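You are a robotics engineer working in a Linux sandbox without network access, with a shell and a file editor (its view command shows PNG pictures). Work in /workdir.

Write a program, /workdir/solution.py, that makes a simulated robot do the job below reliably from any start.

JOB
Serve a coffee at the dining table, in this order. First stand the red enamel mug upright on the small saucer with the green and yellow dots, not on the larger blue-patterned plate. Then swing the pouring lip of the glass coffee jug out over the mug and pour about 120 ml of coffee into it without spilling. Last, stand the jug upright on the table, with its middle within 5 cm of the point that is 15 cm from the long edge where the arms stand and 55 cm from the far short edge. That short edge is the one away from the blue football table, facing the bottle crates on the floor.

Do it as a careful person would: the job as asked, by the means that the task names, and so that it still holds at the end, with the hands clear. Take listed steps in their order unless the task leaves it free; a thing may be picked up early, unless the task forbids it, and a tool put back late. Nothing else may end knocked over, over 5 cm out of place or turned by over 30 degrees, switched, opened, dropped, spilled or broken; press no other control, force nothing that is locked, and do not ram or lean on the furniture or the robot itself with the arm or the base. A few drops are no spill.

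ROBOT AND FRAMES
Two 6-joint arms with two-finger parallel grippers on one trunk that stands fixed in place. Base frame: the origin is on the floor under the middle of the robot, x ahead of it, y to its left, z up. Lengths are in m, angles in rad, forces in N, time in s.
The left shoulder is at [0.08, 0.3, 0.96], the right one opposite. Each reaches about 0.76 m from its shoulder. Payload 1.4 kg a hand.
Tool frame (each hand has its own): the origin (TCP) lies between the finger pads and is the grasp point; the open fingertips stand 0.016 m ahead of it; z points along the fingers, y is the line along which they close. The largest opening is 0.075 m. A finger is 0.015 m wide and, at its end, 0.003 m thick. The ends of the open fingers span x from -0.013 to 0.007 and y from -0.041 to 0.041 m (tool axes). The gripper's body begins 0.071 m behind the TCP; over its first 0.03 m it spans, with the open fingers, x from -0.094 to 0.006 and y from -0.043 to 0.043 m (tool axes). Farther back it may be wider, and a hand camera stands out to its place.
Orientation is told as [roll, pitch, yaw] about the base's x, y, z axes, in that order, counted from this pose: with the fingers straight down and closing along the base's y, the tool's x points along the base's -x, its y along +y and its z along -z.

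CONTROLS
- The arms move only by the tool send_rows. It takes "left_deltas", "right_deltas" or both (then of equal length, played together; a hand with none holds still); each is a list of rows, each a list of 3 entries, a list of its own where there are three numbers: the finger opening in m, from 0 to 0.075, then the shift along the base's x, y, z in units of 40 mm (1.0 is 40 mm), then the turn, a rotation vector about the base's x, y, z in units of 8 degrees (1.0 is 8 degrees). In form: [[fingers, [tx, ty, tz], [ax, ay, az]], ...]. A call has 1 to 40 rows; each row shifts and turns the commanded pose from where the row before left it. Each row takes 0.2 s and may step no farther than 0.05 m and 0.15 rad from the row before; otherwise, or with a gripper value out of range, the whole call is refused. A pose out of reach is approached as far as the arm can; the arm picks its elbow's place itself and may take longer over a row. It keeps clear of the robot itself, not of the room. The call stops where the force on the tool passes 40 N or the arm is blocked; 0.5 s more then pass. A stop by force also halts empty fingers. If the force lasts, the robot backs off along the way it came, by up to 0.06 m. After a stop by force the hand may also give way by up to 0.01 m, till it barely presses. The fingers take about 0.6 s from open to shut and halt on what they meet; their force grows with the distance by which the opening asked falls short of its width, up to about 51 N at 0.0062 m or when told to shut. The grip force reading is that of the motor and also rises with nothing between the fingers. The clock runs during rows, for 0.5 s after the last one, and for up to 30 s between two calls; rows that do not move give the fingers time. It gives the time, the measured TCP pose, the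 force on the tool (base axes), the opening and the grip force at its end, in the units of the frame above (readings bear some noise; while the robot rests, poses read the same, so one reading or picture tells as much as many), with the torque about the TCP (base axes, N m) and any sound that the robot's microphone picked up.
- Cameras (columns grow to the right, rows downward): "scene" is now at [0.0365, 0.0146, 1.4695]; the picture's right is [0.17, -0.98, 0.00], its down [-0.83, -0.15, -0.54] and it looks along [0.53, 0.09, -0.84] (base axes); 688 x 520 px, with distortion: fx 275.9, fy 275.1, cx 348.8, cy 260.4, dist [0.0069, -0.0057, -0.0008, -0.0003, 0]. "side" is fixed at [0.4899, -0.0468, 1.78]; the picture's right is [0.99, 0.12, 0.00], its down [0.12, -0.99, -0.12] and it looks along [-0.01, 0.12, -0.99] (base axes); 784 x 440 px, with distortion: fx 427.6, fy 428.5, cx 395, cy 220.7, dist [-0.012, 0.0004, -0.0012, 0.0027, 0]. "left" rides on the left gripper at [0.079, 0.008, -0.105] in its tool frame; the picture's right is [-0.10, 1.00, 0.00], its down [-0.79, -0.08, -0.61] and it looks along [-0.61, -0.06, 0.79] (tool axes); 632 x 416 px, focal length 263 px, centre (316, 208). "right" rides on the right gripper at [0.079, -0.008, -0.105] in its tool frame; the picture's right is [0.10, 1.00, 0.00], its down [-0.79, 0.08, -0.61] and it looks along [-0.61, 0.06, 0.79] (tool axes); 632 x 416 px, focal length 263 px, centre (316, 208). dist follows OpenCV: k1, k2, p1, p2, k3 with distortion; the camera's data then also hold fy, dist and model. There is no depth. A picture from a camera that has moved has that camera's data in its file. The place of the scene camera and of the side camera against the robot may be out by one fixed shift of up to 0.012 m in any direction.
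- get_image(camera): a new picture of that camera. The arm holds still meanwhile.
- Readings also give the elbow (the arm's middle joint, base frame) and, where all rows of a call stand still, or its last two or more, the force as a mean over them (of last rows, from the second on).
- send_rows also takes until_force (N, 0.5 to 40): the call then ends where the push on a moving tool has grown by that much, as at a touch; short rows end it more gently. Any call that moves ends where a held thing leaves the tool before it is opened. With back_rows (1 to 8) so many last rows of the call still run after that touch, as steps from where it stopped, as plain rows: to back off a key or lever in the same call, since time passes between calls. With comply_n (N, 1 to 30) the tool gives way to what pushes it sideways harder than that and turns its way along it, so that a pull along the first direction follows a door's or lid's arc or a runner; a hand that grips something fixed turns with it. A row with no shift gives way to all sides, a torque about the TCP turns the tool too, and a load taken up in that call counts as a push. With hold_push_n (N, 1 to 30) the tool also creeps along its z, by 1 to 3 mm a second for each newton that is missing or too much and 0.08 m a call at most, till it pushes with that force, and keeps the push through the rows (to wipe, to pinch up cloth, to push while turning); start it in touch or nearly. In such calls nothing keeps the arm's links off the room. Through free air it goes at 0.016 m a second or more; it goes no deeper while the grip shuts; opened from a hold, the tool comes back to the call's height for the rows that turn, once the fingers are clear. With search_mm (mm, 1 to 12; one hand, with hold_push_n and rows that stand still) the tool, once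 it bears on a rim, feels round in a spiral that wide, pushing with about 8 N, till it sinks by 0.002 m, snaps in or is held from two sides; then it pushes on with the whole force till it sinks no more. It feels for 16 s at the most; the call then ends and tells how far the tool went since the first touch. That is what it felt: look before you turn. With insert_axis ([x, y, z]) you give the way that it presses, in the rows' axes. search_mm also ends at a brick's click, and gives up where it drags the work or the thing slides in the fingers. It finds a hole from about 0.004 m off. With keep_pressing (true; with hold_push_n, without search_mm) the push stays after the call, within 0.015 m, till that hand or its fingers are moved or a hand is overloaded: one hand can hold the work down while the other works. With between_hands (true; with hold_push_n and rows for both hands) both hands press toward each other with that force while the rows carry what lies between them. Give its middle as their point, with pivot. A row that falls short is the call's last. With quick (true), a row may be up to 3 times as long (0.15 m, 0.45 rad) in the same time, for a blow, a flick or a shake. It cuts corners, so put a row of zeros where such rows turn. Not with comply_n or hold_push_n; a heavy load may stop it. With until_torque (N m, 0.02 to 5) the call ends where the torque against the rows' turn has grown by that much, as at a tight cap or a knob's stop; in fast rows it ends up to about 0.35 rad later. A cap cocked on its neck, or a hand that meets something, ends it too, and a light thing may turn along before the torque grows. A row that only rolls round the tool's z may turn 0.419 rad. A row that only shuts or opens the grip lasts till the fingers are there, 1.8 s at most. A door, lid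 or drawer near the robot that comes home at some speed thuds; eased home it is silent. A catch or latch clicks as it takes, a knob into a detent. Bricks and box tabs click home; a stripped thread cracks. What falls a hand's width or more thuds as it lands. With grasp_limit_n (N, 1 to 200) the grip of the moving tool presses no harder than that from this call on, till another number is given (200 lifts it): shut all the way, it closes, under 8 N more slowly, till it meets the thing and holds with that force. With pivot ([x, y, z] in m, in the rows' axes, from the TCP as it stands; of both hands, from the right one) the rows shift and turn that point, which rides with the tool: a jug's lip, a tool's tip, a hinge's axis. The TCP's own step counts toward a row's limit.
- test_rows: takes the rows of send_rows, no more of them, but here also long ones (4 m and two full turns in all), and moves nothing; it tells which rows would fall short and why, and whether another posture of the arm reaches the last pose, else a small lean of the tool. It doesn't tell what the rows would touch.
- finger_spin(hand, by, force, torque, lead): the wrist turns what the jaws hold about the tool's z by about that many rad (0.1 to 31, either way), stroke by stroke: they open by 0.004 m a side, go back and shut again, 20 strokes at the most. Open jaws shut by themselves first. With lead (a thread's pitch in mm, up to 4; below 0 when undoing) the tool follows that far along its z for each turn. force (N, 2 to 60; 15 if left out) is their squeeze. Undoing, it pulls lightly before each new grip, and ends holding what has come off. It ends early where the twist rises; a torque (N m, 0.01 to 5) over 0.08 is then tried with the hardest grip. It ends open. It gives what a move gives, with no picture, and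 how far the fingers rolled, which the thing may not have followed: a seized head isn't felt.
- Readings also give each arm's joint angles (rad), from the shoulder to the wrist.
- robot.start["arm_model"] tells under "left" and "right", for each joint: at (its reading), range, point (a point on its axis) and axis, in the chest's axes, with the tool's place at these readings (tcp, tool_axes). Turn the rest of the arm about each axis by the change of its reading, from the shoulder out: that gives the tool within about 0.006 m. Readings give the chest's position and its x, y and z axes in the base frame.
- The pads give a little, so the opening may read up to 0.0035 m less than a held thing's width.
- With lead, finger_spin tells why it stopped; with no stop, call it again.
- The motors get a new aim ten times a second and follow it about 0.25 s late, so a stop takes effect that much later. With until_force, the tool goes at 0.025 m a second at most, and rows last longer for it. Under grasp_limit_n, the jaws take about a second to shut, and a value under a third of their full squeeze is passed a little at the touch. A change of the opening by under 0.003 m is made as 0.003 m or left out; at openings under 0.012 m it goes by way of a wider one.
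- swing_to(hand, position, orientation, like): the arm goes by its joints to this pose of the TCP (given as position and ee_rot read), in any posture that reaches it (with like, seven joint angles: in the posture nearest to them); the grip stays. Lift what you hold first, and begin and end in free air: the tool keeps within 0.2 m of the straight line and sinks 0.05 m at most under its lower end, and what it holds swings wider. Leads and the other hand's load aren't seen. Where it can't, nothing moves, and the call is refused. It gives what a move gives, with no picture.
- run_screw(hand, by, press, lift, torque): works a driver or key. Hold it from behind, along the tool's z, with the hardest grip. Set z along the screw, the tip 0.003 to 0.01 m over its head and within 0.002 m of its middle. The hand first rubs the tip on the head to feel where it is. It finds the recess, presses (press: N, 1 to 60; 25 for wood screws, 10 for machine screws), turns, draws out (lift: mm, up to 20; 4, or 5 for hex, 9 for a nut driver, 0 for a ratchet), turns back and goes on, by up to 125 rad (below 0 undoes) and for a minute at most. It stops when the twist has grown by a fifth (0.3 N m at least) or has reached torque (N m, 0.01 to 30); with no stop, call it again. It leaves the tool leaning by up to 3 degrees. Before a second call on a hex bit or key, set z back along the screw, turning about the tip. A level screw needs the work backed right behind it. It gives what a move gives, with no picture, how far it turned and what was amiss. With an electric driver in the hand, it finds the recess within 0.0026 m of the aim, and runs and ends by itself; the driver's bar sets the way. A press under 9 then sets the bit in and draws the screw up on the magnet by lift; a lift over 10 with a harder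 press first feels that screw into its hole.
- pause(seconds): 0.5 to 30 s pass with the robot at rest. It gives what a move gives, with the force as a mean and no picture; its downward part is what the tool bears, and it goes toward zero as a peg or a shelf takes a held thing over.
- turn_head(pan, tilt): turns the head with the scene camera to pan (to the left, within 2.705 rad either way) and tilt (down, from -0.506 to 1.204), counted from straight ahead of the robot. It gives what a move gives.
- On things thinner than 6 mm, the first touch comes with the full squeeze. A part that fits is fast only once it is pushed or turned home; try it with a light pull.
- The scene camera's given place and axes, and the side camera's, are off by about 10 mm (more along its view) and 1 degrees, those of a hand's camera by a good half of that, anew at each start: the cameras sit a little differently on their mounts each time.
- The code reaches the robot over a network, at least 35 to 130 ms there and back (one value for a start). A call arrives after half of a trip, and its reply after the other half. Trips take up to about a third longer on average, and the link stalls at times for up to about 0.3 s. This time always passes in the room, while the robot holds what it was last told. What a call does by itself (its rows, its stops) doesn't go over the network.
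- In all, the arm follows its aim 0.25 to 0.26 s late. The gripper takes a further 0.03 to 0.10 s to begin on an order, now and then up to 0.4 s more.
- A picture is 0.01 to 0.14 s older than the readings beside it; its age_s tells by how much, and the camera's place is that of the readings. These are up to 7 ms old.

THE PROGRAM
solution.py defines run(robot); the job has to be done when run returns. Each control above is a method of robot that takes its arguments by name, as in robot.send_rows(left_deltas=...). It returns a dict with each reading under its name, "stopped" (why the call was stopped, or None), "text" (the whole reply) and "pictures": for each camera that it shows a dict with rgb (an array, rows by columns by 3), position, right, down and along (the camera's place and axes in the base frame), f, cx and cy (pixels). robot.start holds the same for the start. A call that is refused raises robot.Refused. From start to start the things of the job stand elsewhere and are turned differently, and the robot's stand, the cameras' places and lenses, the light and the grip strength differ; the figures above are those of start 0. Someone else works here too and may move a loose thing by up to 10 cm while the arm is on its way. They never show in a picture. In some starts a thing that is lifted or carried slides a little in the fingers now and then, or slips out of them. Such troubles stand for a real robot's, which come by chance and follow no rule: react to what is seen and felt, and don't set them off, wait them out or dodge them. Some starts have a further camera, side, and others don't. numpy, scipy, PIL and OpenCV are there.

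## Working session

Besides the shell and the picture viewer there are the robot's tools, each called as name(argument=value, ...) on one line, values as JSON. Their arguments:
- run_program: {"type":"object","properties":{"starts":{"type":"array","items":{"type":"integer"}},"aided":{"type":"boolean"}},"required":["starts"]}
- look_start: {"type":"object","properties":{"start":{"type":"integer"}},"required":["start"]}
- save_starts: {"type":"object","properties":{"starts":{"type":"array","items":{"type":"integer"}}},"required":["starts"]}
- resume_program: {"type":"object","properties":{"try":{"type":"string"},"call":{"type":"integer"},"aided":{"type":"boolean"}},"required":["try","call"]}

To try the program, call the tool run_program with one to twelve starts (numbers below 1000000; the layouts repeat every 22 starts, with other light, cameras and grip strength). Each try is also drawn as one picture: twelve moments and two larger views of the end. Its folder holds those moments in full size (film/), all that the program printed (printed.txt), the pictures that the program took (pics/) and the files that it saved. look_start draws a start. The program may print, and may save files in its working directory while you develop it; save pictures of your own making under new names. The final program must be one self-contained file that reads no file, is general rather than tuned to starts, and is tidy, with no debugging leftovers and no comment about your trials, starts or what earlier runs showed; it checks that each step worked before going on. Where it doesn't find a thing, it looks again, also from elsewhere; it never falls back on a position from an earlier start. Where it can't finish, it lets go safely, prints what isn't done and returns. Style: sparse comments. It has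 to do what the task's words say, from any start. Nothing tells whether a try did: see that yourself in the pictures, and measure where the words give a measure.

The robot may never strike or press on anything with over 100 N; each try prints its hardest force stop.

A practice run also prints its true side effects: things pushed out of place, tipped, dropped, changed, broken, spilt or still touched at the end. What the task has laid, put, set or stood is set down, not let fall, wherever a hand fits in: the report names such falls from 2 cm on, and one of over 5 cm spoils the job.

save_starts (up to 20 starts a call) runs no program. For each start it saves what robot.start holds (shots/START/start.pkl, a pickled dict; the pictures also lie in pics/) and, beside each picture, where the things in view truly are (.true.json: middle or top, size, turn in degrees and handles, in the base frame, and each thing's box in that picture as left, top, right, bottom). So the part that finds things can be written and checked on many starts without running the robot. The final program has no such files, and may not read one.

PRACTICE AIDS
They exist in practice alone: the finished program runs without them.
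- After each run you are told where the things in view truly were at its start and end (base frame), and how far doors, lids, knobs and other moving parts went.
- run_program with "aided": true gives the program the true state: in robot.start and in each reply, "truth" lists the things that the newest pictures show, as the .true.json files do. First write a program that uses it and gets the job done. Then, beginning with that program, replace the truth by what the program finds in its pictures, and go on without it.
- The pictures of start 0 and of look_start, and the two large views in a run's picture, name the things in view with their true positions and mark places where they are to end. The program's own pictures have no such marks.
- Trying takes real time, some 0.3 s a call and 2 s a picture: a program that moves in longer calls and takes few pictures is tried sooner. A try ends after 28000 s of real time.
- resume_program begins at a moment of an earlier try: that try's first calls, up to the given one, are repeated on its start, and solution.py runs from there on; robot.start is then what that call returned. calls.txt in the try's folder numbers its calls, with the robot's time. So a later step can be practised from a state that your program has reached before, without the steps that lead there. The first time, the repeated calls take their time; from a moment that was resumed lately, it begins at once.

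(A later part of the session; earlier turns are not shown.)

```bash
cd /workdir && ls && wc -l src/*.py && cat mk && ls runs | tail -20
```

```text
dev
kin.py
mk
old
pics
runs
shots
solution.py
src
start0
summ.py
v
  218 src/a_math.py
  220 src/b_view.py
  258 src/c_things.py
  163 src/d_rig.py
  261 src/e_plan.py
  363 src/f_job.py
 1483 total
cd /workdir; cat src/[a-f]_*.py $@ > solution.py
053_start26
053_start27
053_start28
054_start23
055_start29
055_start30
055_start31
055_start32
055_start33
055_start34
055_start35
055_start36
055_start37
055_start38
055_start39
055_start40
056_start36
057_start40
058_start39
059_start32
```

```bash
cd /workdir && cat src/f_job.py
```

```text
# ---------------------------------------------------------------- the job

WANTED_ML = 120
ML_PER_RAD = 690
JUG_GOAL = np.r_[np.array([0.15, 0.55]) - TABLE_HALF, 0]
JUG_MIDDLE = -0.014 * X


def on_table(pose):
    return upright([*pose.p[:2], TABLE_Z], pose.yaw)


def apart(a, b):
    return norm((a.p - b.p)[..., :2])


def parked(arm):
    return as_right(arm.hand, Pose([0.21, -0.47, 0.97], pointing(-0.85, rad(84))))


def see(view, thing, outline, guess, search):
    """The thing near where it is expected, as a hand's camera sees it."""
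    fit = fit_near(view, outline, guess, search)
    if fit.quality < (0.36 if search is FIRST_LOOK else 0.26) or norm(fit.pose.up - guess.up) > 0.35:
        raise Trouble(f"the {thing.name} is not where it was expected")
    return fit.pose


class Job:
    def __init__(self, robot):
        self.rig = Rig(robot)
        self.things = self.mug, self.saucer, self.jug = Mug(), Saucer(), Jug()
        self.table = self.room = self.pan = self.onset = None
        self.depths, self.poured, self.served, self.surveyed = [], 0.0, False, False
        self.setbacks = self.strokes = 0

    # ------------------------------------------------------------ looking

    def begin(self):
        """Clear the view, and find each hand's camera on the way."""
        for arm in self.rig.arms:
            if not arm.lens:
                pictures = [self.rig.picture(arm.hand)]
                arm.move(arm.aim + 0.08 * Z)
                pictures.append(self.rig.picture(arm.hand))
                arm.move(parked(arm))
                arm.calibrate([*pictures, self.rig.picture(arm.hand)])
        best = NO_FIT
        for pan in (0, -0.2, 0.2, -0.4, 0.4):
            view = self.rig.look(pan)
            stated = view.pose
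            fit = find_table(view)
            if fit.quality > best.quality:
                best, self.pan, mount = fit, pan, stated.inverse @ view.pose
            if best.quality > 0.33:
                break
        if best.quality < 0.2:
            raise Trouble("the table's edges are not to be seen")
        self.table, self.rig.head_mount = best.pose, mount

    def spot(self, view, thing):
        """The thing in a view of the whole table, or None."""
        guesses = [fit.pose for fit in candidates(view, self.table, thing)]
        guesses += filter(None, [thing.pose, thing is self.saucer and self.mug.pose])
        fit = best_of([fit_near(view, thing.body, on_table(guess), FROM_ABOVE) for guess in guesses])
        return with_handle(view, thing, fit.pose) if fit.quality > thing.plain else None

    def survey(self):
        """Park both arms and find everything anew, turning the head where something does not show."""
        if not self.table:
            self.begin()
        for arm in self.rig.arms:
            self.travel(arm, parked(arm))
        whole = self.rig.look(self.pan)
        for thing in self.things:
            for pan in (0, 0.35, -0.35, 0.7, -0.7):
                view = self.rig.look(self.pan + pan) if pan else whole
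                pose = self.spot(view, thing)
                if pose:
                    break
            else:
                raise Trouble(f"the {thing.name} is not to be seen standing on the table")
            thing.pose = on_table(pose)
            if thing is self.jug:
                self.depths.append(coffee_in_jug(view, pose))
        if apart(self.mug.pose, self.saucer.pose) < 0.05:
            self.mug.pose += SEAT
        self.room = Room(self.rig, self.table, whole, self.things, self.room)

    # ------------------------------------------------------------ moving and gripping

    def travel(self, arm, goal, opening=OPEN):
        arm.opening = opening
        if norm(goal.p - arm.aim.p) > 0.001:
            arm.move(*(free_way(self.room, arm, goal) if self.room else [goal]))

    def take(self, arm, thing, grip, opening, widths):
        """Steer the fingers to a grip and shut them. Gives the grip that was got."""
        self.travel(arm, backed_off(thing.pose @ grip), opening)
        seen = see(arm.look(), thing, thing.outline, thing.pose, FIRST_LOOK)
        if apart(seen, thing.pose) > 0.045 + 0.01 * self.setbacks or abs(wrap(seen.yaw - thing.pose.yaw)) > 0.4:
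            raise Trouble(f"the {thing.name} has been moved")
        for distance in (0.045, 0.018, 0):
            arm.settle(backed_off(seen @ grip, distance))
            before, seen = seen, see(arm.look(), thing, thing.outline, seen, NEXT_LOOK)
            if norm((seen @ grip).p - (before @ grip).p) > 0.011 + 0.25 * distance:
                raise Trouble(f"the {thing.name} has shifted")
        arm.grip(0)
        view = arm.look()
        seen = see(view, thing, thing.outline, seen, NEXT_LOOK)
        held = seen.inverse @ view.hand
        if not widths[0] < arm.width < widths[1] or norm(held.p - grip.p) > 0.012:
            raise Trouble(f"the grip on the {thing.name} is not sound")
        arm.twist, arm.offset = held.inverse @ Pose(R=thing.pose.R.T @ seen.R) @ held, seen.p - thing.pose.p
        return held

    def carry(self, arm, thing, held, route, land):
        """Take a thing along a route in one call, lifting it first and setting it down if it is to land."""
        tools, load = [arm.own(pose @ held) for pose in route], Load(thing.weight, held.inverse(MIDDLE))
        lifting = not arm.laden
        if lifting and min(slack(arm.hand, tool, load) for tool in tools) < -0.04:
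            raise Trouble(f"the {thing.name} cannot be carried with this grip")
        arm.load = load
        commands = arm.taking_up(4)[1:] if lifting else []
        commands += arm.course(tools, 0.08, 0.4, 33 - len(commands))
        arm.send(commands + (arm.taking_up(6)[::-1] if land else commands[-1:]))
        if land:
            self.let_go(arm)

    def let_go(self, arm):
        arm.load, arm.twist, arm.offset = NO_LOAD, Pose(), 0 * Z
        if not arm.opening:
            arm.grip(0.036)
        if arm.opening < OPEN:
            arm.move(backed_off(arm.aim, 0.05), backed_off(arm.aim), speed=0.1)
            arm.opening = OPEN

    def shift(self, thing, stroke, onto_saucer=False):
        """Move a thing by its rim; should that fail, take it back."""
        arm, route, aloft = stroke.arm, stroke.route, stroke.route + thing.lift * Z
        held = self.take(arm, thing, stroke.grip, 0.04, (0.002, 0.012))
        try:
            self.carry(arm, thing, held, [*aloft] + [route[-1]] * (not onto_saucer), not onto_saucer)
            if onto_saucer:
                self.seat_mug(arm, held, aloft[-1])
        finally:
            if arm.laden:
                reached = norm(arm.own(aloft @ held).p - arm.aim.p).argmin()
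                self.carry(arm, thing, held, [*aloft[reached::-1], route[0]], True)

    # ------------------------------------------------------------ the mug

    def seat_mug(self, arm, held, over):
        """Lower the mug into the saucer's well while the other hand's camera sees both."""
        watcher, saucer, self.mug.pose = self.rig.other(arm), self.saucer.pose, over
        hand = arm_balls(arm.hand, arm.pose)
        busy = np.vstack([hand, arm_balls(arm.hand, backed_off(arm.pose + -0.03 * Z))])
        wanted = np.vstack([saucer(ring(0.09, 0.02, 12)), over(ring(0.05, MUG_TOP))])
        self.travel(watcher, plan_watch(self.room, watcher, saucer(MIDDLE), wanted, busy, hand[1:], rad(32))[0])
        link, search = Pose(), FIRST_LOOK
        for attempt in range(5):
            view, felt = watcher.look(), arm.pose @ held.inverse
            mug = see(view, self.mug, self.mug.body, link @ felt, search)
            view.cover_balls(mug.place(self.mug.balls))
            saucer = see(view, self.saucer, self.saucer.body, saucer, search)
            link, search = mug @ felt.inverse, NEXT_LOOK
            shift = saucer(SEAT) - mug.p
            if norm(shift[:2]) > 0.12:
                raise Trouble("the saucer has been moved")
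            goal = arm.pose.turned(between(mug.up, unit(saucer.up + 0.3 * Z)), felt.p) + shift
            if norm(shift[:2]) < 0.003 + 0.002 * attempt and shift[2] > -0.016:
                arm.nudge(goal + -0.002 * Z)
                arm.send(arm.taking_up(2)[::-1])
                return self.let_go(arm)
            if norm(shift[:2]) > 0.012:
                arm.nudge(goal + max(0.025, -shift[2]) * Z)
            arm.settle(goal + 0.009 * Z)
        raise Trouble("the mug does not come over the saucer")

    def place_mug(self):
        mug, saucer = self.mug, self.saucer
        if apart(mug.pose, saucer.pose) < 0.018:
            return True
        turns = rad(np.arange(-105, 106, 15))
        crosswise = cos(mug.pose.yaw + turns - self.table.yaw - pi / 2) ** 2
        routes = bowed_routes(self.room, mug, saucer.pose(SEAT), turns, 0.3 * abs(turns) + crosswise, [saucer])
        stroke = plan_stroke(self.room, mug, *routes)
        if not stroke.whole:
            stroke.route.p[:, 2] = TABLE_Z
        self.shift(mug, stroke, stroke.whole)
        return False

    # ------------------------------------------------------------ the coffee

    def bring_jug(self, stands, costs):
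        """One stroke by the rim toward the best of these poses."""
        turns = wrap(stands.yaw - self.jug.pose.yaw)
        turns, i = np.r_[turns, turns - 2 * pi * np.sign(turns)], np.tile(np.arange(len(turns)), 2)
        costs = costs[i] + 0.9 * abs(turns) + 7 * apart(stands, self.jug.pose)[i]
        best = np.argsort(costs)[:150]
        routes = bowed_routes(self.room, self.jug, stands.p[i[best]], turns[best], costs[best])
        self.shift(self.jug, plan_stroke(self.room, self.jug, *routes))

    def serve(self):
        if self.served:
            return True
        if not self.place_mug():
            return False
        room, jug, rim = self.room, self.jug, self.mug.pose(MUG_TOP * Z)
        _, arm, grip, azimuth = plan = plan_pour(room, jug, rim)
        ready = pouring(rim, azimuth, READY_TILT)
        over = ready @ tipped(-READY_TILT)
        cost = plan_carry(room, arm, jug, grip, jug.pose, over)[1] + stand_costs(room, arm, jug, grip, jug.pose)
        if cost > 4 + 2 * self.strokes:
            stands, costs = free_stands(room, jug, jug.pose.p)
            self.strokes += 1
            costs += sum(stand_costs(room, arm, jug, grip, stands @ upright(0 * Z, yaw)) for yaw in (-0.17, 0.17))
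            self.bring_jug(stands, costs + room.doubt(stands) + 0.7 * abs(wrap(stands.yaw - azimuth)))
            return False
        held = self.take(arm, jug, grip, 0.03, (0.012, 0.0195))
        try:
            self.carry(arm, jug, held, plan_carry(room, arm, jug, held, jug.pose, over)[0], False)
            self.pour(plan, held, ready)
        finally:
            for _ in range(3):
                if arm.laden:
                    self.put_jug(arm, held, over)
        return False

    def in_hand(self, arm, held):
        """The grip on the jug as it is now. A handle that has tipped wedges the fingers apart."""
        view, held = arm.look(), tipped(40 * arm.given).inverse @ held
        fit = fit_near(view, self.jug.outline, view.hand @ held.inverse, NEXT_LOOK)
        return fit.pose.inverse @ view.hand if fit.quality > 0.35 else held

    def pour(self, plan, held, ready):
        """Pour in doses; between them the other hand's camera reads the mug and steers the lip."""
        _, arm, grip, azimuth = plan
        watcher, mug, axis = self.rig.other(arm), self.mug.pose, level(azimuth + pi / 2)
        self.travel(watcher, watch_pour(self.room, arm, self.jug, mug(MUG_TOP * Z), grip, azimuth)[0])
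        arm.check_hold()
        arm.move(arm.own(ready @ held), speed=0.06, spin=0.35)
        held = self.in_hand(arm, held)
        self.onset = self.onset or rad(57.2 - 850 * (np.median(self.depths) - 0.044))
        link, bias, attempt, dosed = None, None, 0, False
        while attempt < 7 and self.onset < rad(80):
            view, felt, search = watcher.look(), arm.pose @ held.inverse, NEXT_LOOK if link else FIRST_LOOK
            mug = see(view, self.mug, self.mug.body, mug, search)
            self.poured = coffee_in_mug(view, mug)
            self.jug.weight = Jug.weight - 0.0098 * self.poured
            if self.poured > WANTED_ML - 7:
                self.served = True
                return
            arm.check_hold()
            view.cover_balls(mug.place(self.mug.balls))
            if not link and apart(mug, see(view, self.saucer, self.saucer.body, mug + -SEAT, NEXT_LOOK)) > 0.03:
                raise Trouble("the mug is off the saucer")
            view.pose = view.pose.turned(between(mug.up, Z), mug.p)
            jug = see(view, self.jug, self.jug.body, link @ felt if link else felt, search)
            # The tilt shows best in the first look. The joints count on from there, and doses from the first dose.
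            link, bias = jug @ felt.inverse, bias if link else jug.tilt - felt.tilt
            if not dosed:
                tilt = felt.tilt + bias
            rest = max(tilt, self.onset - rad(12))
            miss = pouring(mug.p + MUG_TOP * Z, azimuth, rest)(JUG_LIP) - lowest_of_rim(jug)
            if norm(miss[:2]) > 0.06:
                raise Trouble("the mug is not under the lip")
            if rest - tilt < rad(3) and norm(miss) < 0.005 + 0.001 * attempt:
                self.dose(arm, held, azimuth, tilt, min(WANTED_ML + 1 - self.poured, 75))
                attempt, dosed = 0, True
            else:
                aim = arm.aim.turned(turn(axis, rest - tilt), (arm.aim @ held.inverse)(JUG_LIP))
                arm.move(aim + miss * (1 if attempt == 0 else 0.75), speed=0.05, spin=0.2)
                tilt, attempt = rest, attempt + 1
        raise Trouble("the lip does not come over the mug" if attempt else "no more coffee comes")

    def dose(self, arm, held, azimuth, rest, amount):
        """A short, full stream, since a trickle would run down the glass; then time for the waves to die down."""
        start = self.onset + rad(7)
        peak = start + amount / ML_PER_RAD
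        tilts = np.r_[np.linspace(rest, start, 4)[1:3], np.linspace(peak, start, 1 + int(amount / 16))[::-1],
                      np.linspace(peak, rest, 4)[1:], [rest] * 7]
        lip = (arm.aim @ held.inverse)(JUG_LIP)
        drop = pouring(lip, azimuth, tilts)(JUG_LIP) - pouring(lip, azimuth, rest)(JUG_LIP)
        poses = arm.aim.turned(turn(level(azimuth + pi / 2), tilts - rest), lip) + drop
        try:
            arm.send(braced(arm.hand, poses, arm.load))
        except Trouble:
            arm.move(poses[-1])
            raise
        self.onset += amount / ML_PER_RAD

    def put_jug(self, arm, held, over):
        """Stand the jug on its goal or as near to it as this hand can; with the mug still to fill, where it stood."""
        room, jug, watcher = self.room, self.jug, self.rig.other(arm)
        held, lean = self.in_hand(arm, held), max(0.0, LEAN - 40 * arm.given)
        here = (arm.aim + -arm.offset) @ arm.twist.inverse @ held.inverse
        if norm((here(JUG_LIP) - over(JUG_LIP))[:2]) > 0.1:
            over = upright(here.p + 0.02 * Z, here.yaw)
        goal, yaw = (self.table(JUG_GOAL), over.yaw) if self.served else (jug.pose(JUG_MIDDLE), jug.pose.yaw)
        stands, costs = free_stands(room, jug, goal)
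        off, stands = norm(stands.p - goal), stands @ Pose(-JUG_MIDDLE)
        costs += stand_costs(room, arm, jug, held, stands, lean) + 0.5 * abs(wrap(stands.yaw - yaw))
        costs += (off > 0.001) * (3 + 10 * off + room.doubt(stands) + remoteness(jug, stands))
        best = np.argsort(costs)[:8]
        routes, extra = zip(*(plan_carry(room, arm, jug, held, stands[i], over, lean) for i in best))
        i = np.argmin(costs[best] + extra)
        route = [*routes[i][::-1], *(stands[best[i]] + [0.008 * Z, 0 * Z])]
        try:
            arm.move(arm.aim + 0.02 * Z, arm.own(route[0] @ held), speed=0.06, spin=0.35)
            self.travel(watcher, parked(watcher))
            self.carry(arm, jug, held, route, True)
        except Trouble as trouble:
            print(trouble)
            arm.failures.append(arm.aim.up)

    def place_jug(self):
        if not self.place_mug():
            return False
        goal = self.table(JUG_GOAL)
        if norm(self.jug.pose(JUG_MIDDLE) - goal) < 0.018:
            return True
        yaws = self.jug.pose.yaw + rad(np.arange(-60, 61, 10))
        self.bring_jug(upright(goal, yaws) @ Pose(-JUG_MIDDLE), 0 * yaws)
        return False

    # ------------------------------------------------------------ the whole

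    def recover(self):
        self.setbacks += 1
        for arm in self.rig.arms:
            arm.failures.append(arm.aim.up)
            try:
                self.let_go(arm)
            except Trouble as trouble:
                print(trouble)

    def see_through(self, work):
        """Look and act until the step is seen to be done."""
        self.setbacks = self.strokes = 0
        for _ in range(14):
            try:
                if not self.surveyed:
                    self.survey()
                self.surveyed = False
                self.surveyed = work()
            except Trouble as trouble:
                print(trouble)
                self.recover()
            if self.surveyed or self.setbacks > 6:
                break
        return self.surveyed


def run(robot):
    job = Job(robot)
    steps = [(job.place_mug, "the mug is not on the saucer"), (job.serve, "the coffee is not poured"),
             (job.place_jug, "the jug is not in its place")]
    while steps and job.see_through(steps[0][0]):
        steps.pop(0)
    for _, undone in steps:
        print("Not done:", undone)
```

```bash
cd /workdir && cat src/a_math.py src/b_view.py
```

```text
"""Serve a coffee: mug onto the saucer, 120 ml into the mug, jug to its place.

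The arms' readings are degrees off, so every grasp is steered by outlines of the things,
fitted in the hand cameras. The amount is read from the coffee's level in the mug.
"""
from collections import namedtuple

import cv2
import numpy as np
from numpy import cos, pi, radians as rad, sin
from scipy.ndimage import binary_opening, distance_transform_edt, map_coordinates
from scipy.spatial.transform import Rotation

X, Y, Z = np.eye(3)
SIDE = {"left": 1, "right": -1}
OPEN = 0.075


class Trouble(Exception):
    """A step that cannot be finished."""


# ---------------------------------------------------------------- geometry

def dot(a, b):
    return np.einsum("...i,...i->...", a, b)


def norm(v):
    return np.sqrt(dot(v, v))


def unit(v):
    return np.asarray(v, float) / np.maximum(norm(v), 1e-12)[..., None]


def along(axis, amount):
    return np.asarray(amount, float)[..., None] * axis


def turn(axis, angle=1.0):
    vector = along(np.asarray(axis), angle)
    return Rotation.from_rotvec(vector.reshape(-1, 3)).as_matrix().reshape(vector.shape + (3,))


def turn_vector(matrix):
    return Rotation.from_matrix(np.array(matrix)).as_rotvec()


def wrap(angle):
    return (angle + pi) % (2 * pi) - pi


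def heading(v):
    return np.arctan2(v[..., 1], v[..., 0])


def level(angle):
    return along(X, cos(angle)) + along(Y, sin(angle))


def between(a, b):
    """The shortest turn that takes direction a to direction b."""
    axis = np.cross(a, b)
    return turn(unit(axis), np.arctan2(norm(axis), a @ b))


def soft(value, low, high):
    return np.clip((value - low) / (high - low), 0, 1)


def combinations(*choices):
    return [grid.ravel() for grid in np.meshgrid(*choices, indexing="ij")]


class Pose:
    """A place with axes, or an array of them."""

    def __init__(self, p=(0, 0, 0), R=np.eye(3)):
        shape = np.broadcast_shapes(np.shape(p)[:-1], R.shape[:-2])
        self.p, self.R = np.zeros(shape + (3,)) + p, np.broadcast_to(R, shape + (3, 3))

    def __call__(self, points):
        return np.einsum("...ij,...j->...i", self.R, points) + self.p

    def __matmul__(self, other):
        return Pose(self(other.p), self.R @ other.R)

    def __add__(self, shift):
        return Pose(self.p + shift, self.R)

    def __getitem__(self, index):
        return Pose(self.p[index], self.R[index])

    @property
    def inverse(self):
        return Pose(R=self.R.swapaxes(-1, -2)) @ Pose(-self.p)

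    @property
    def up(self):
        return self.R[..., 2]

    @property
    def yaw(self):
        return heading(self.R[..., 0])

    @property
    def tilt(self):
        return np.arccos(np.clip(self.up[..., 2], -1, 1))

    def turned(self, matrix, about):
        return Pose(about, matrix) @ Pose(self.p - about, self.R)

    def back(self, distance):
        return self + along(self.up, -distance)

    def place(self, balls):
        """Balls (x, y, z, radius) that ride with the pose."""
        centres = balls[:, :3] @ self.R.swapaxes(-1, -2) + self.p[..., None, :]
        return np.concatenate([centres, np.broadcast_to(balls[:, 3:], centres.shape[:-1] + (1,))], -1)


def upright(p, yaw=0.0):
    return Pose(p, turn(Z, yaw))


def gap(these, those):
    """The least distance between two sets of balls."""
    apart = norm(these[..., :, None, :3] - those[..., None, :, :3])
    return (apart - these[..., :, None, 3] - those[..., None, :, 3]).min((-1, -2))


# ---------------------------------------------------------------- the arms' reach, bulk and sag

FINGERS_DOWN = np.diag([-1.0, 1.0, -1.0])
JOINT_LOW = np.array([-2.58, -1.53, 0.04, -1.53, 0.04, -2.05])
JOINT_HIGH = np.array([3.01, 2.05, 3.05, 1.53, 3.10, 2.05])
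STIFFNESS = np.array([80, 80, 80, 13, 13, 13])
SHOULDER = np.array([0.06, -0.3, 0.96])
UPPER_ARM, FOREARM, WRIST = 0.264, 0.2522, 0.074
HAND = np.array([0.044, 0, 0.1663])
HAND_BALLS = np.array([[0, 0, 0, 0.02], [-0.02, 0, -0.04, 0.035], [-0.044, 0, -0.085, 0.06],
                       [-0.044, 0, -0.13, 0.045], [0.04, 0, -0.11, 0.03], [0.079, 0, -0.105, 0.03]])
# Place along the links (0 shoulder, 1 elbow, 2 and 3 wrist joints) and radius.
ARM_BALLS = np.array([[3, 0.05], [2, 0.05], [1.67, 0.045], [1.33, 0.055], [1, 0.07], [0.65, 0.055], [0.3, 0.055]])

Load = namedtuple("Load", "weight middle")
NO_LOAD = Load(0.0, 0 * Z)


def pointing(yaw, dip, roll=0.0):
    """Tool axes with the fingers along a heading and dipped below the level."""
    return turn(Z, yaw) @ turn(Y, dip - pi / 2) @ FINGERS_DOWN @ turn(Z, roll)


def bearing(hand, p):
    return heading(p - SHOULDER * [1, -SIDE[hand], 1])


def as_right(hand, pose):
    """Mirrors a pose of the left arm into one of the right arm, and back."""
    mirror = np.array([1.0, -SIDE[hand], 1.0])
    return Pose(pose.p * mirror, pose.R * np.outer(mirror, mirror))


def joints_for(hand, pose):
    """The joint angles at a tool pose, and how much farther the arm could stretch."""
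    pose = as_right(hand, pose)
    wrist = pose(-HAND) - SHOULDER
    swing = heading(wrist)
    out, across = level(swing), level(swing + pi / 2)
    pitch = np.arctan2(dot(pose.up, out), pose.up[..., 2]) % (2 * pi)
    bend = -np.arcsin(np.clip(dot(pose.up, across), -1, 1))
    hinge = along(out, cos(pitch)) - along(Z, sin(pitch))
    roll = np.arctan2(-dot(pose.R[..., 1], hinge), dot(pose.R[..., 0], hinge))
    r, h = dot(wrist, out) - 0.02 - WRIST * sin(pitch), wrist[..., 2] - WRIST * cos(pitch)
    span = np.hypot(r, h)
    elbow = np.arccos(np.clip((span ** 2 - UPPER_ARM ** 2 - FOREARM ** 2) / (2 * UPPER_ARM * FOREARM), -1, 1))
    lift = np.arctan2(r, h) - np.arctan2(FOREARM * sin(elbow), UPPER_ARM + FOREARM * cos(elbow))
    angles = [swing, lift, elbow + 0.24, pitch - lift - elbow - 0.24, bend + pi / 2, roll]
    return np.stack(angles, -1), UPPER_ARM + FOREARM - span


def chain(hand, angles):
    """The tool's pose at these joint angles, with a point and the axis of each joint."""
    swing, lift, elbow, wrist, bend, roll = np.moveaxis(angles, -1, 0)
    out, across = level(swing), level(swing + pi / 2)
    points = [SHOULDER + 0 * out, SHOULDER + 0.02 * out]
    for length, pitch in ((UPPER_ARM, lift), (FOREARM, lift + elbow - 0.24), (WRIST, lift + elbow + wrist)):
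        points.append(points[-1] + length * (along(out, sin(pitch)) + along(Z, cos(pitch))))
    flange = turn(Z, swing) @ turn(Y, pitch)
    tool = Pose(points[-1], flange @ turn(X, bend - pi / 2) @ turn(Z, roll)) @ Pose(HAND)
    axes, mirror = [Z + 0 * out, across, across, across, flange[..., 0], tool.up], [1, -SIDE[hand], 1]
    return as_right(hand, tool), np.stack(points + points[-1:], -2) * mirror, np.stack(axes, -2) * mirror


def arm_balls(hand, pose):
    points = chain(hand, joints_for(hand, pose)[0])[1][..., 1:5, :]
    centres = (1 - abs(ARM_BALLS[:, :1] - np.arange(4))).clip(0) @ points
    radii = np.broadcast_to(ARM_BALLS[:, 1:], centres.shape[:-1] + (1,))
    return np.concatenate([pose.place(HAND_BALLS), np.concatenate([centres, radii], -1)], -2)


def braced(hand, pose, load):
    """The pose to command so that the soft joints come to rest at `pose` under a load."""
    if not load.weight:
        return pose
    angles = joints_for(hand, pose)[0]
    tool, points, axes = chain(hand, angles)
    levers = np.cross(axes, tool(load.middle)[..., None, :] - points)[..., 2]
    return chain(hand, angles - SIDE[hand] * load.weight * levers / STIFFNESS)[0] @ tool.inverse @ pose


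def slack(hand, pose, load=NO_LOAD):
    """How far the arm stays from its joint limits and its full stretch; below 0 is out of reach."""
    angles, spare = joints_for(hand, pose)
    least = np.minimum(np.minimum(angles - JOINT_LOW, JOINT_HIGH - angles).min(-1), 6 * spare)
    return np.minimum(least, slack(hand, braced(hand, pose, load))) if load.weight else least

# ---------------------------------------------------------------- pictures and outlines

class View:
    """A picture with its camera's pose; `covered` marks what the camera's own hand hides."""

    def __init__(self, picture):
        self.focal = np.array([picture["f"], picture.get("fy", picture["f"])])
        self.centre = np.array([picture["cx"], picture["cy"]])
        rgb = np.ascontiguousarray(picture["rgb"])
        if picture.get("dist") is not None:
            lens = np.array([[self.focal[0], 0, self.centre[0]], [0, self.focal[1], self.centre[1]], Z])
            rgb = cv2.undistort(rgb, lens, np.asarray(picture["dist"], float))
        self.rgb = cv2.GaussianBlur(rgb.astype(np.float32), (0, 0), 0.6)
        axes = np.array([picture["right"], picture["down"], picture["along"]]).T
        self.pose = Pose(picture["position"], turn(turn_vector(axes)))
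        self.covered = np.ones(rgb.shape[:2], np.uint8)
        self.covered[3:-3, 3:-3] = 0

    def project(self, points):
        q = (points - self.pose.p) @ self.pose.R
        return q[..., :2] / np.maximum(q[..., 2:], 0.01) * self.focal + self.centre

    def ray(self, pixels):
        q = (np.asarray(pixels) - self.centre) / self.focal
        return q @ self.pose.R[:, :2].T + self.pose.up

    def colours(self, pixels, image=None):
        grid = pixels.reshape(len(pixels), -1, 2).astype(np.float32)
        image = self.rgb if image is None else image
        found = cv2.remap(image, grid, None, cv2.INTER_LINEAR, borderMode=cv2.BORDER_REPLICATE)
        return found.reshape(pixels.shape[:-1] + image.shape[2:])

    def shows(self, pixels):
        u, v = np.moveaxis(np.clip(np.rint(pixels), 0, np.array(self.covered.shape[::-1]) - 1).astype(int), -1, 0)
        return self.covered[v, u] == 0

    def cover(self, points):
        hull = cv2.convexHull(np.clip(self.project(points), -3000, 3000).astype(np.int32))
        cv2.fillConvexPoly(self.covered, hull, 1)
        cv2.polylines(self.covered, [hull], True, 1, 5)

    def cover_balls(self, balls):
        for centre, radius in zip(balls[:, :3], balls[:, 3]):
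            if dot(centre - self.pose.p, self.pose.up) > radius:
                facing = between(Z, centre - self.pose.p)
                self.cover(centre + ring(radius, 0, 12) @ facing.T)


# An outline is an array of samples: point, tangent, inward direction, and the colour
# weights under which the inside is the brighter side.
DARK = (-1.0, 0.0, 0.0)
BLACK = (-0.17, -0.17, -0.17)
RED = (0.3, -1.0, 0.0)
COOL = (-0.6, 0.2, 0.7)


def shade(rgb, tints):
    """Brightness under these weights. Black has to be colourless as well as dark."""
    return dot(rgb, tints) - 0.6 * np.ptp(rgb, axis=-1) * (tints == BLACK).all(-1)


def stroke(points, tangents, inward, tint):
    return np.stack(np.broadcast_arrays(points, tangents, inward, np.array(tint)), 1)


def line(a, b, count):
    a, b = np.array(a, float), np.array(b, float)
    return a + (np.arange(count)[:, None] + 0.5) / count * (b - a), np.tile(unit(b - a), (count, 1))


def arc(radius, z, middle, half, count):
    angles = middle + half * (2 * (np.arange(count) + 0.5) / count - 1)
    return radius * level(angles) + z * Z, level(angles + pi / 2)


def ring(radius, z, count=8):
    return arc(radius, z, 0, pi, count)[0]


def tube(axis, tangents, radius, eye, tint):
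    """Both flanks of a rod as seen from the eye."""
    sight = eye - axis
    square = sight - tangents * (sight * tangents).sum(1)[:, None]
    k = np.minimum(radius / norm(square), 0.9)[:, None]
    across, toward = unit(np.cross(tangents, square)), unit(square)
    radius = np.reshape(radius, (-1, 1))
    flanks = [s * across * np.sqrt(1 - k * k) + toward * k for s in (1, -1)]
    return np.vstack([stroke(axis + radius * out, tangents, -out, tint) for out in flanks])


Trace = namedtuple("Trace", "points pixels normals tints")


def trace(view, outline, pose):
    """The visible samples of an outline in the picture, with their outward normals."""
    samples = outline(pose.inverse(view.pose.p))
    points = pose(samples[:, 0])
    pixels = view.project(points)
    onward, inward = (view.project(points + 1e-4 * samples[:, i] @ pose.R.T) - pixels for i in (1, 2))
    normals = unit(onward[:, ::-1] * [1, -1])
    normals *= -np.sign((normals * inward).sum(1))[:, None]
    keep = view.shows(pixels)
    return Trace(samples[keep, 0], pixels[keep], normals[keep], samples[keep, 3])


def find_edges(view, seen, reach):
    """For each sample, the best edge along its normal, and how far to trust it."""
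    steps = np.arange(-reach - 1.5, reach + 1.6, 0.5)
    spots = seen.pixels[:, None] + steps[:, None] * seen.normals[:, None]
    aside = seen.normals[:, None, ::-1] * [1, -1]
    rgb = sum(view.colours(spots + s * aside) for s in (-1.2, 0, 1.2)) / 3
    value = shade(rgb, seen.tints[:, None]) / (rgb.mean((1, 2))[:, None] + 25)
    drop, steps = value[:, :-4] - value[:, 4:], steps[2:-2]
    peak = (drop[:, 1:-1] >= drop[:, :-2]) & (drop[:, 1:-1] > drop[:, 2:])
    merit = peak * np.minimum(drop[:, 1:-1], 0.3) * np.exp(-0.4 * (steps[1:-1] / reach) ** 2)
    best, row = merit.argmax(1) + 1, np.arange(len(drop))
    a, b, c = (drop[row, best + i] for i in (-1, 0, 1))
    offset = steps[best] + 0.25 * np.clip((a - c) / np.minimum(a - 2 * b + c, -1e-6), -1, 1)
    return seen.pixels + offset[:, None] * seen.normals, np.clip((merit.max(1) - 0.03) / 0.08, 0, 1)


Fit = namedtuple("Fit", "pose quality")
NO_FIT = Fit(None, 0.0)
CENTRE = 0.06 * Z


def refine(views, outline, guess, spread, reaches=(6, 4, 3, 2, 2), pivot=CENTRE, prior=None):
    """Pull an outline onto the pictures' edges; spread bounds the shift and the turn about the pivot."""
    pose, prior, stiff = guess, prior or guess, 1 / np.asarray(spread) ** 2
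    for reach in reaches:
        traces = [(view, trace(view, outline, pose)) for view in views]
        found = [(view, seen, *find_edges(view, seen, reach)) for view, seen in traces if len(seen.points) > 11]
        if not found:
            return NO_FIT
        for _ in range(4):
            rows, misses, middle = [], [], pose(pivot)
            for view, seen, edges, _ in found:
                points = pose(seen.points)
                q = view.pose.inverse(points)
                scaled = seen.normals * view.focal / q[:, 2:]
                slope = np.c_[scaled, -(scaled * q[:, :2]).sum(1) / q[:, 2]] @ view.pose.R.T
                rows.append(np.c_[slope, np.cross(points - middle, slope)])
                misses.append(((edges - view.project(points)) * seen.normals).sum(1))
            rows, miss, trust = np.vstack(rows), np.concatenate(misses), np.concatenate([f[3] for f in found])
            weight = trust / (1 + (miss / (0.3 * reach)) ** 2)
            drift = np.r_[middle - prior(pivot), turn_vector(pose.R @ prior.R.T)]
            step = np.linalg.solve((rows.T * weight) @ rows + np.diag(stiff), rows.T @ (weight * miss) - stiff * drift)
            pose = pose.turned(turn(step[3:]), middle) + step[:3]
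    return Fit(pose, float((trust * np.exp(-0.5 * (miss / 0.9) ** 2)).sum() / (len(miss) + 8)))


def sweep(view, outline, guess, window, ranges, count, pivot=CENTRE):
    """The likeliest poses near a guess, by sliding its outline over the picture at several ranges."""
    pad, tries = window + 6, []
    image = cv2.copyMakeBorder(cv2.GaussianBlur(view.rgb, (0, 0), 1.0), *[pad] * 4, cv2.BORDER_REPLICATE)
    image /= cv2.blur(image.mean(2), (15, 15))[..., None] + 25
    planes, sight = {}, guess(pivot) - view.pose.p
    for extra in ranges:
        pose = guess + extra * unit(sight)
        seen = trace(view, outline, pose)
        if len(seen.points) < 12:
            continue
        score = np.zeros((2 * window + 1,) * 2, np.float32)
        for pixel, normal, tint in zip(seen.pixels, seen.normals, map(tuple, seen.tints)):
            if tint not in planes:
                planes[tint] = shade(image, np.array(tint))
            inner, outer = (planes[tint][v:v + len(score), u:u + len(score)]
                            for u, v in np.rint(pixel + 6 + np.outer([-2, 2], normal)).astype(int))
            score += np.clip(inner - outer, -0.1, 0.25)
        for v, u in np.argwhere((score == cv2.dilate(score, np.ones((7, 7)))) & (score > 0.6 * score.max())):
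            aim = view.ray(view.project(pose(pivot)) + [u - window, v - window])
            moved = pose.turned(between(sight, aim), view.pose.p)
            tries.append((score[v, u] / (len(seen.points) + 8), moved))
    return [pose for _, pose in sorted(tries, key=lambda t: -t[0])[:count]]


def best_of(fits):
    return max(fits, key=lambda fit: fit.quality, default=NO_FIT)


# ---------------------------------------------------------------- the hand in its own camera

def finger_outline(width):
    edges = [((0.0068, 0.0032, 0.0126), (0.0072, 0.0074, -0.0126), 8, -Y),
             ((0.0072, 0.0074, -0.0126), (0.0075, 0.0144, -0.03), 6, -Y),
             ((0.0068, 0.0008, 0.0146), (0.0068, 0.0012, 0.0146), 2, -Z),
             ((0.0048, 0, 0.0146), (-0.0061, 0, 0.0137), 3, Y),
             ((-0.0061, 0, 0.0137), (-0.039, 0.0014, -0.025), 12, Y)]
    one = np.vstack([stroke(*line(a, b, count), inward, DARK) for a, b, count, inward in edges])
    one[:, 0, 1] += width / 2
    both = np.vstack([one, one * [1, -1, 1]])
    return lambda eye: both


def hand_solids(width):
    """Convex pieces of the gripper, in the tool frame."""
    finger = np.array([[0.007, 0, 0.015], [-0.007, 0, 0.015], [0.007, 0.003, 0.015], [0.008, 0, -0.06],
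                       [0.008, 0.028, -0.055], [-0.07, 0, -0.06], [-0.07, 0.028, -0.06]]) + width / 2 * Y
    rail = [[x, y, z] for x in (0.006, -0.09) for y in (-0.07, 0.07) for z in (-0.058, -0.09)]
    return finger, finger * [1, -1, 1], np.array(rail)


def camera_mount(hand):
    right = unit([-0.0977 * SIDE[hand], 0.9952, 0])
    down = unit(np.cross([-0.609, -0.0598 * SIDE[hand], 0.791], right))
    return Pose([0.0793, 0.0078 * SIDE[hand], -0.1044], np.array([right, down, np.cross(right, down)]).T)


def fit_mount(hand, pictures):
    """The camera's true pose on the hand, from pictures of the open fingers."""
    views, outline, stated = [View(picture) for picture in pictures], finger_outline(OPEN), camera_mount(hand)
    for view in views:
        view.pose = stated
    starts = [Pose(pose.p) for view in views
              for pose in sweep(view, outline, Pose(), 45, np.arange(-0.033, 0.034, 0.003), 3, pivot=0 * Z)]
    spread = [0.01] * 3 + [0.007] * 3
    fit = best_of([refine(views, outline, start, spread, pivot=0 * Z, prior=Pose()) for start in starts])
    return Fit(fit.pose and fit.pose.inverse @ stated, fit.quality)
```

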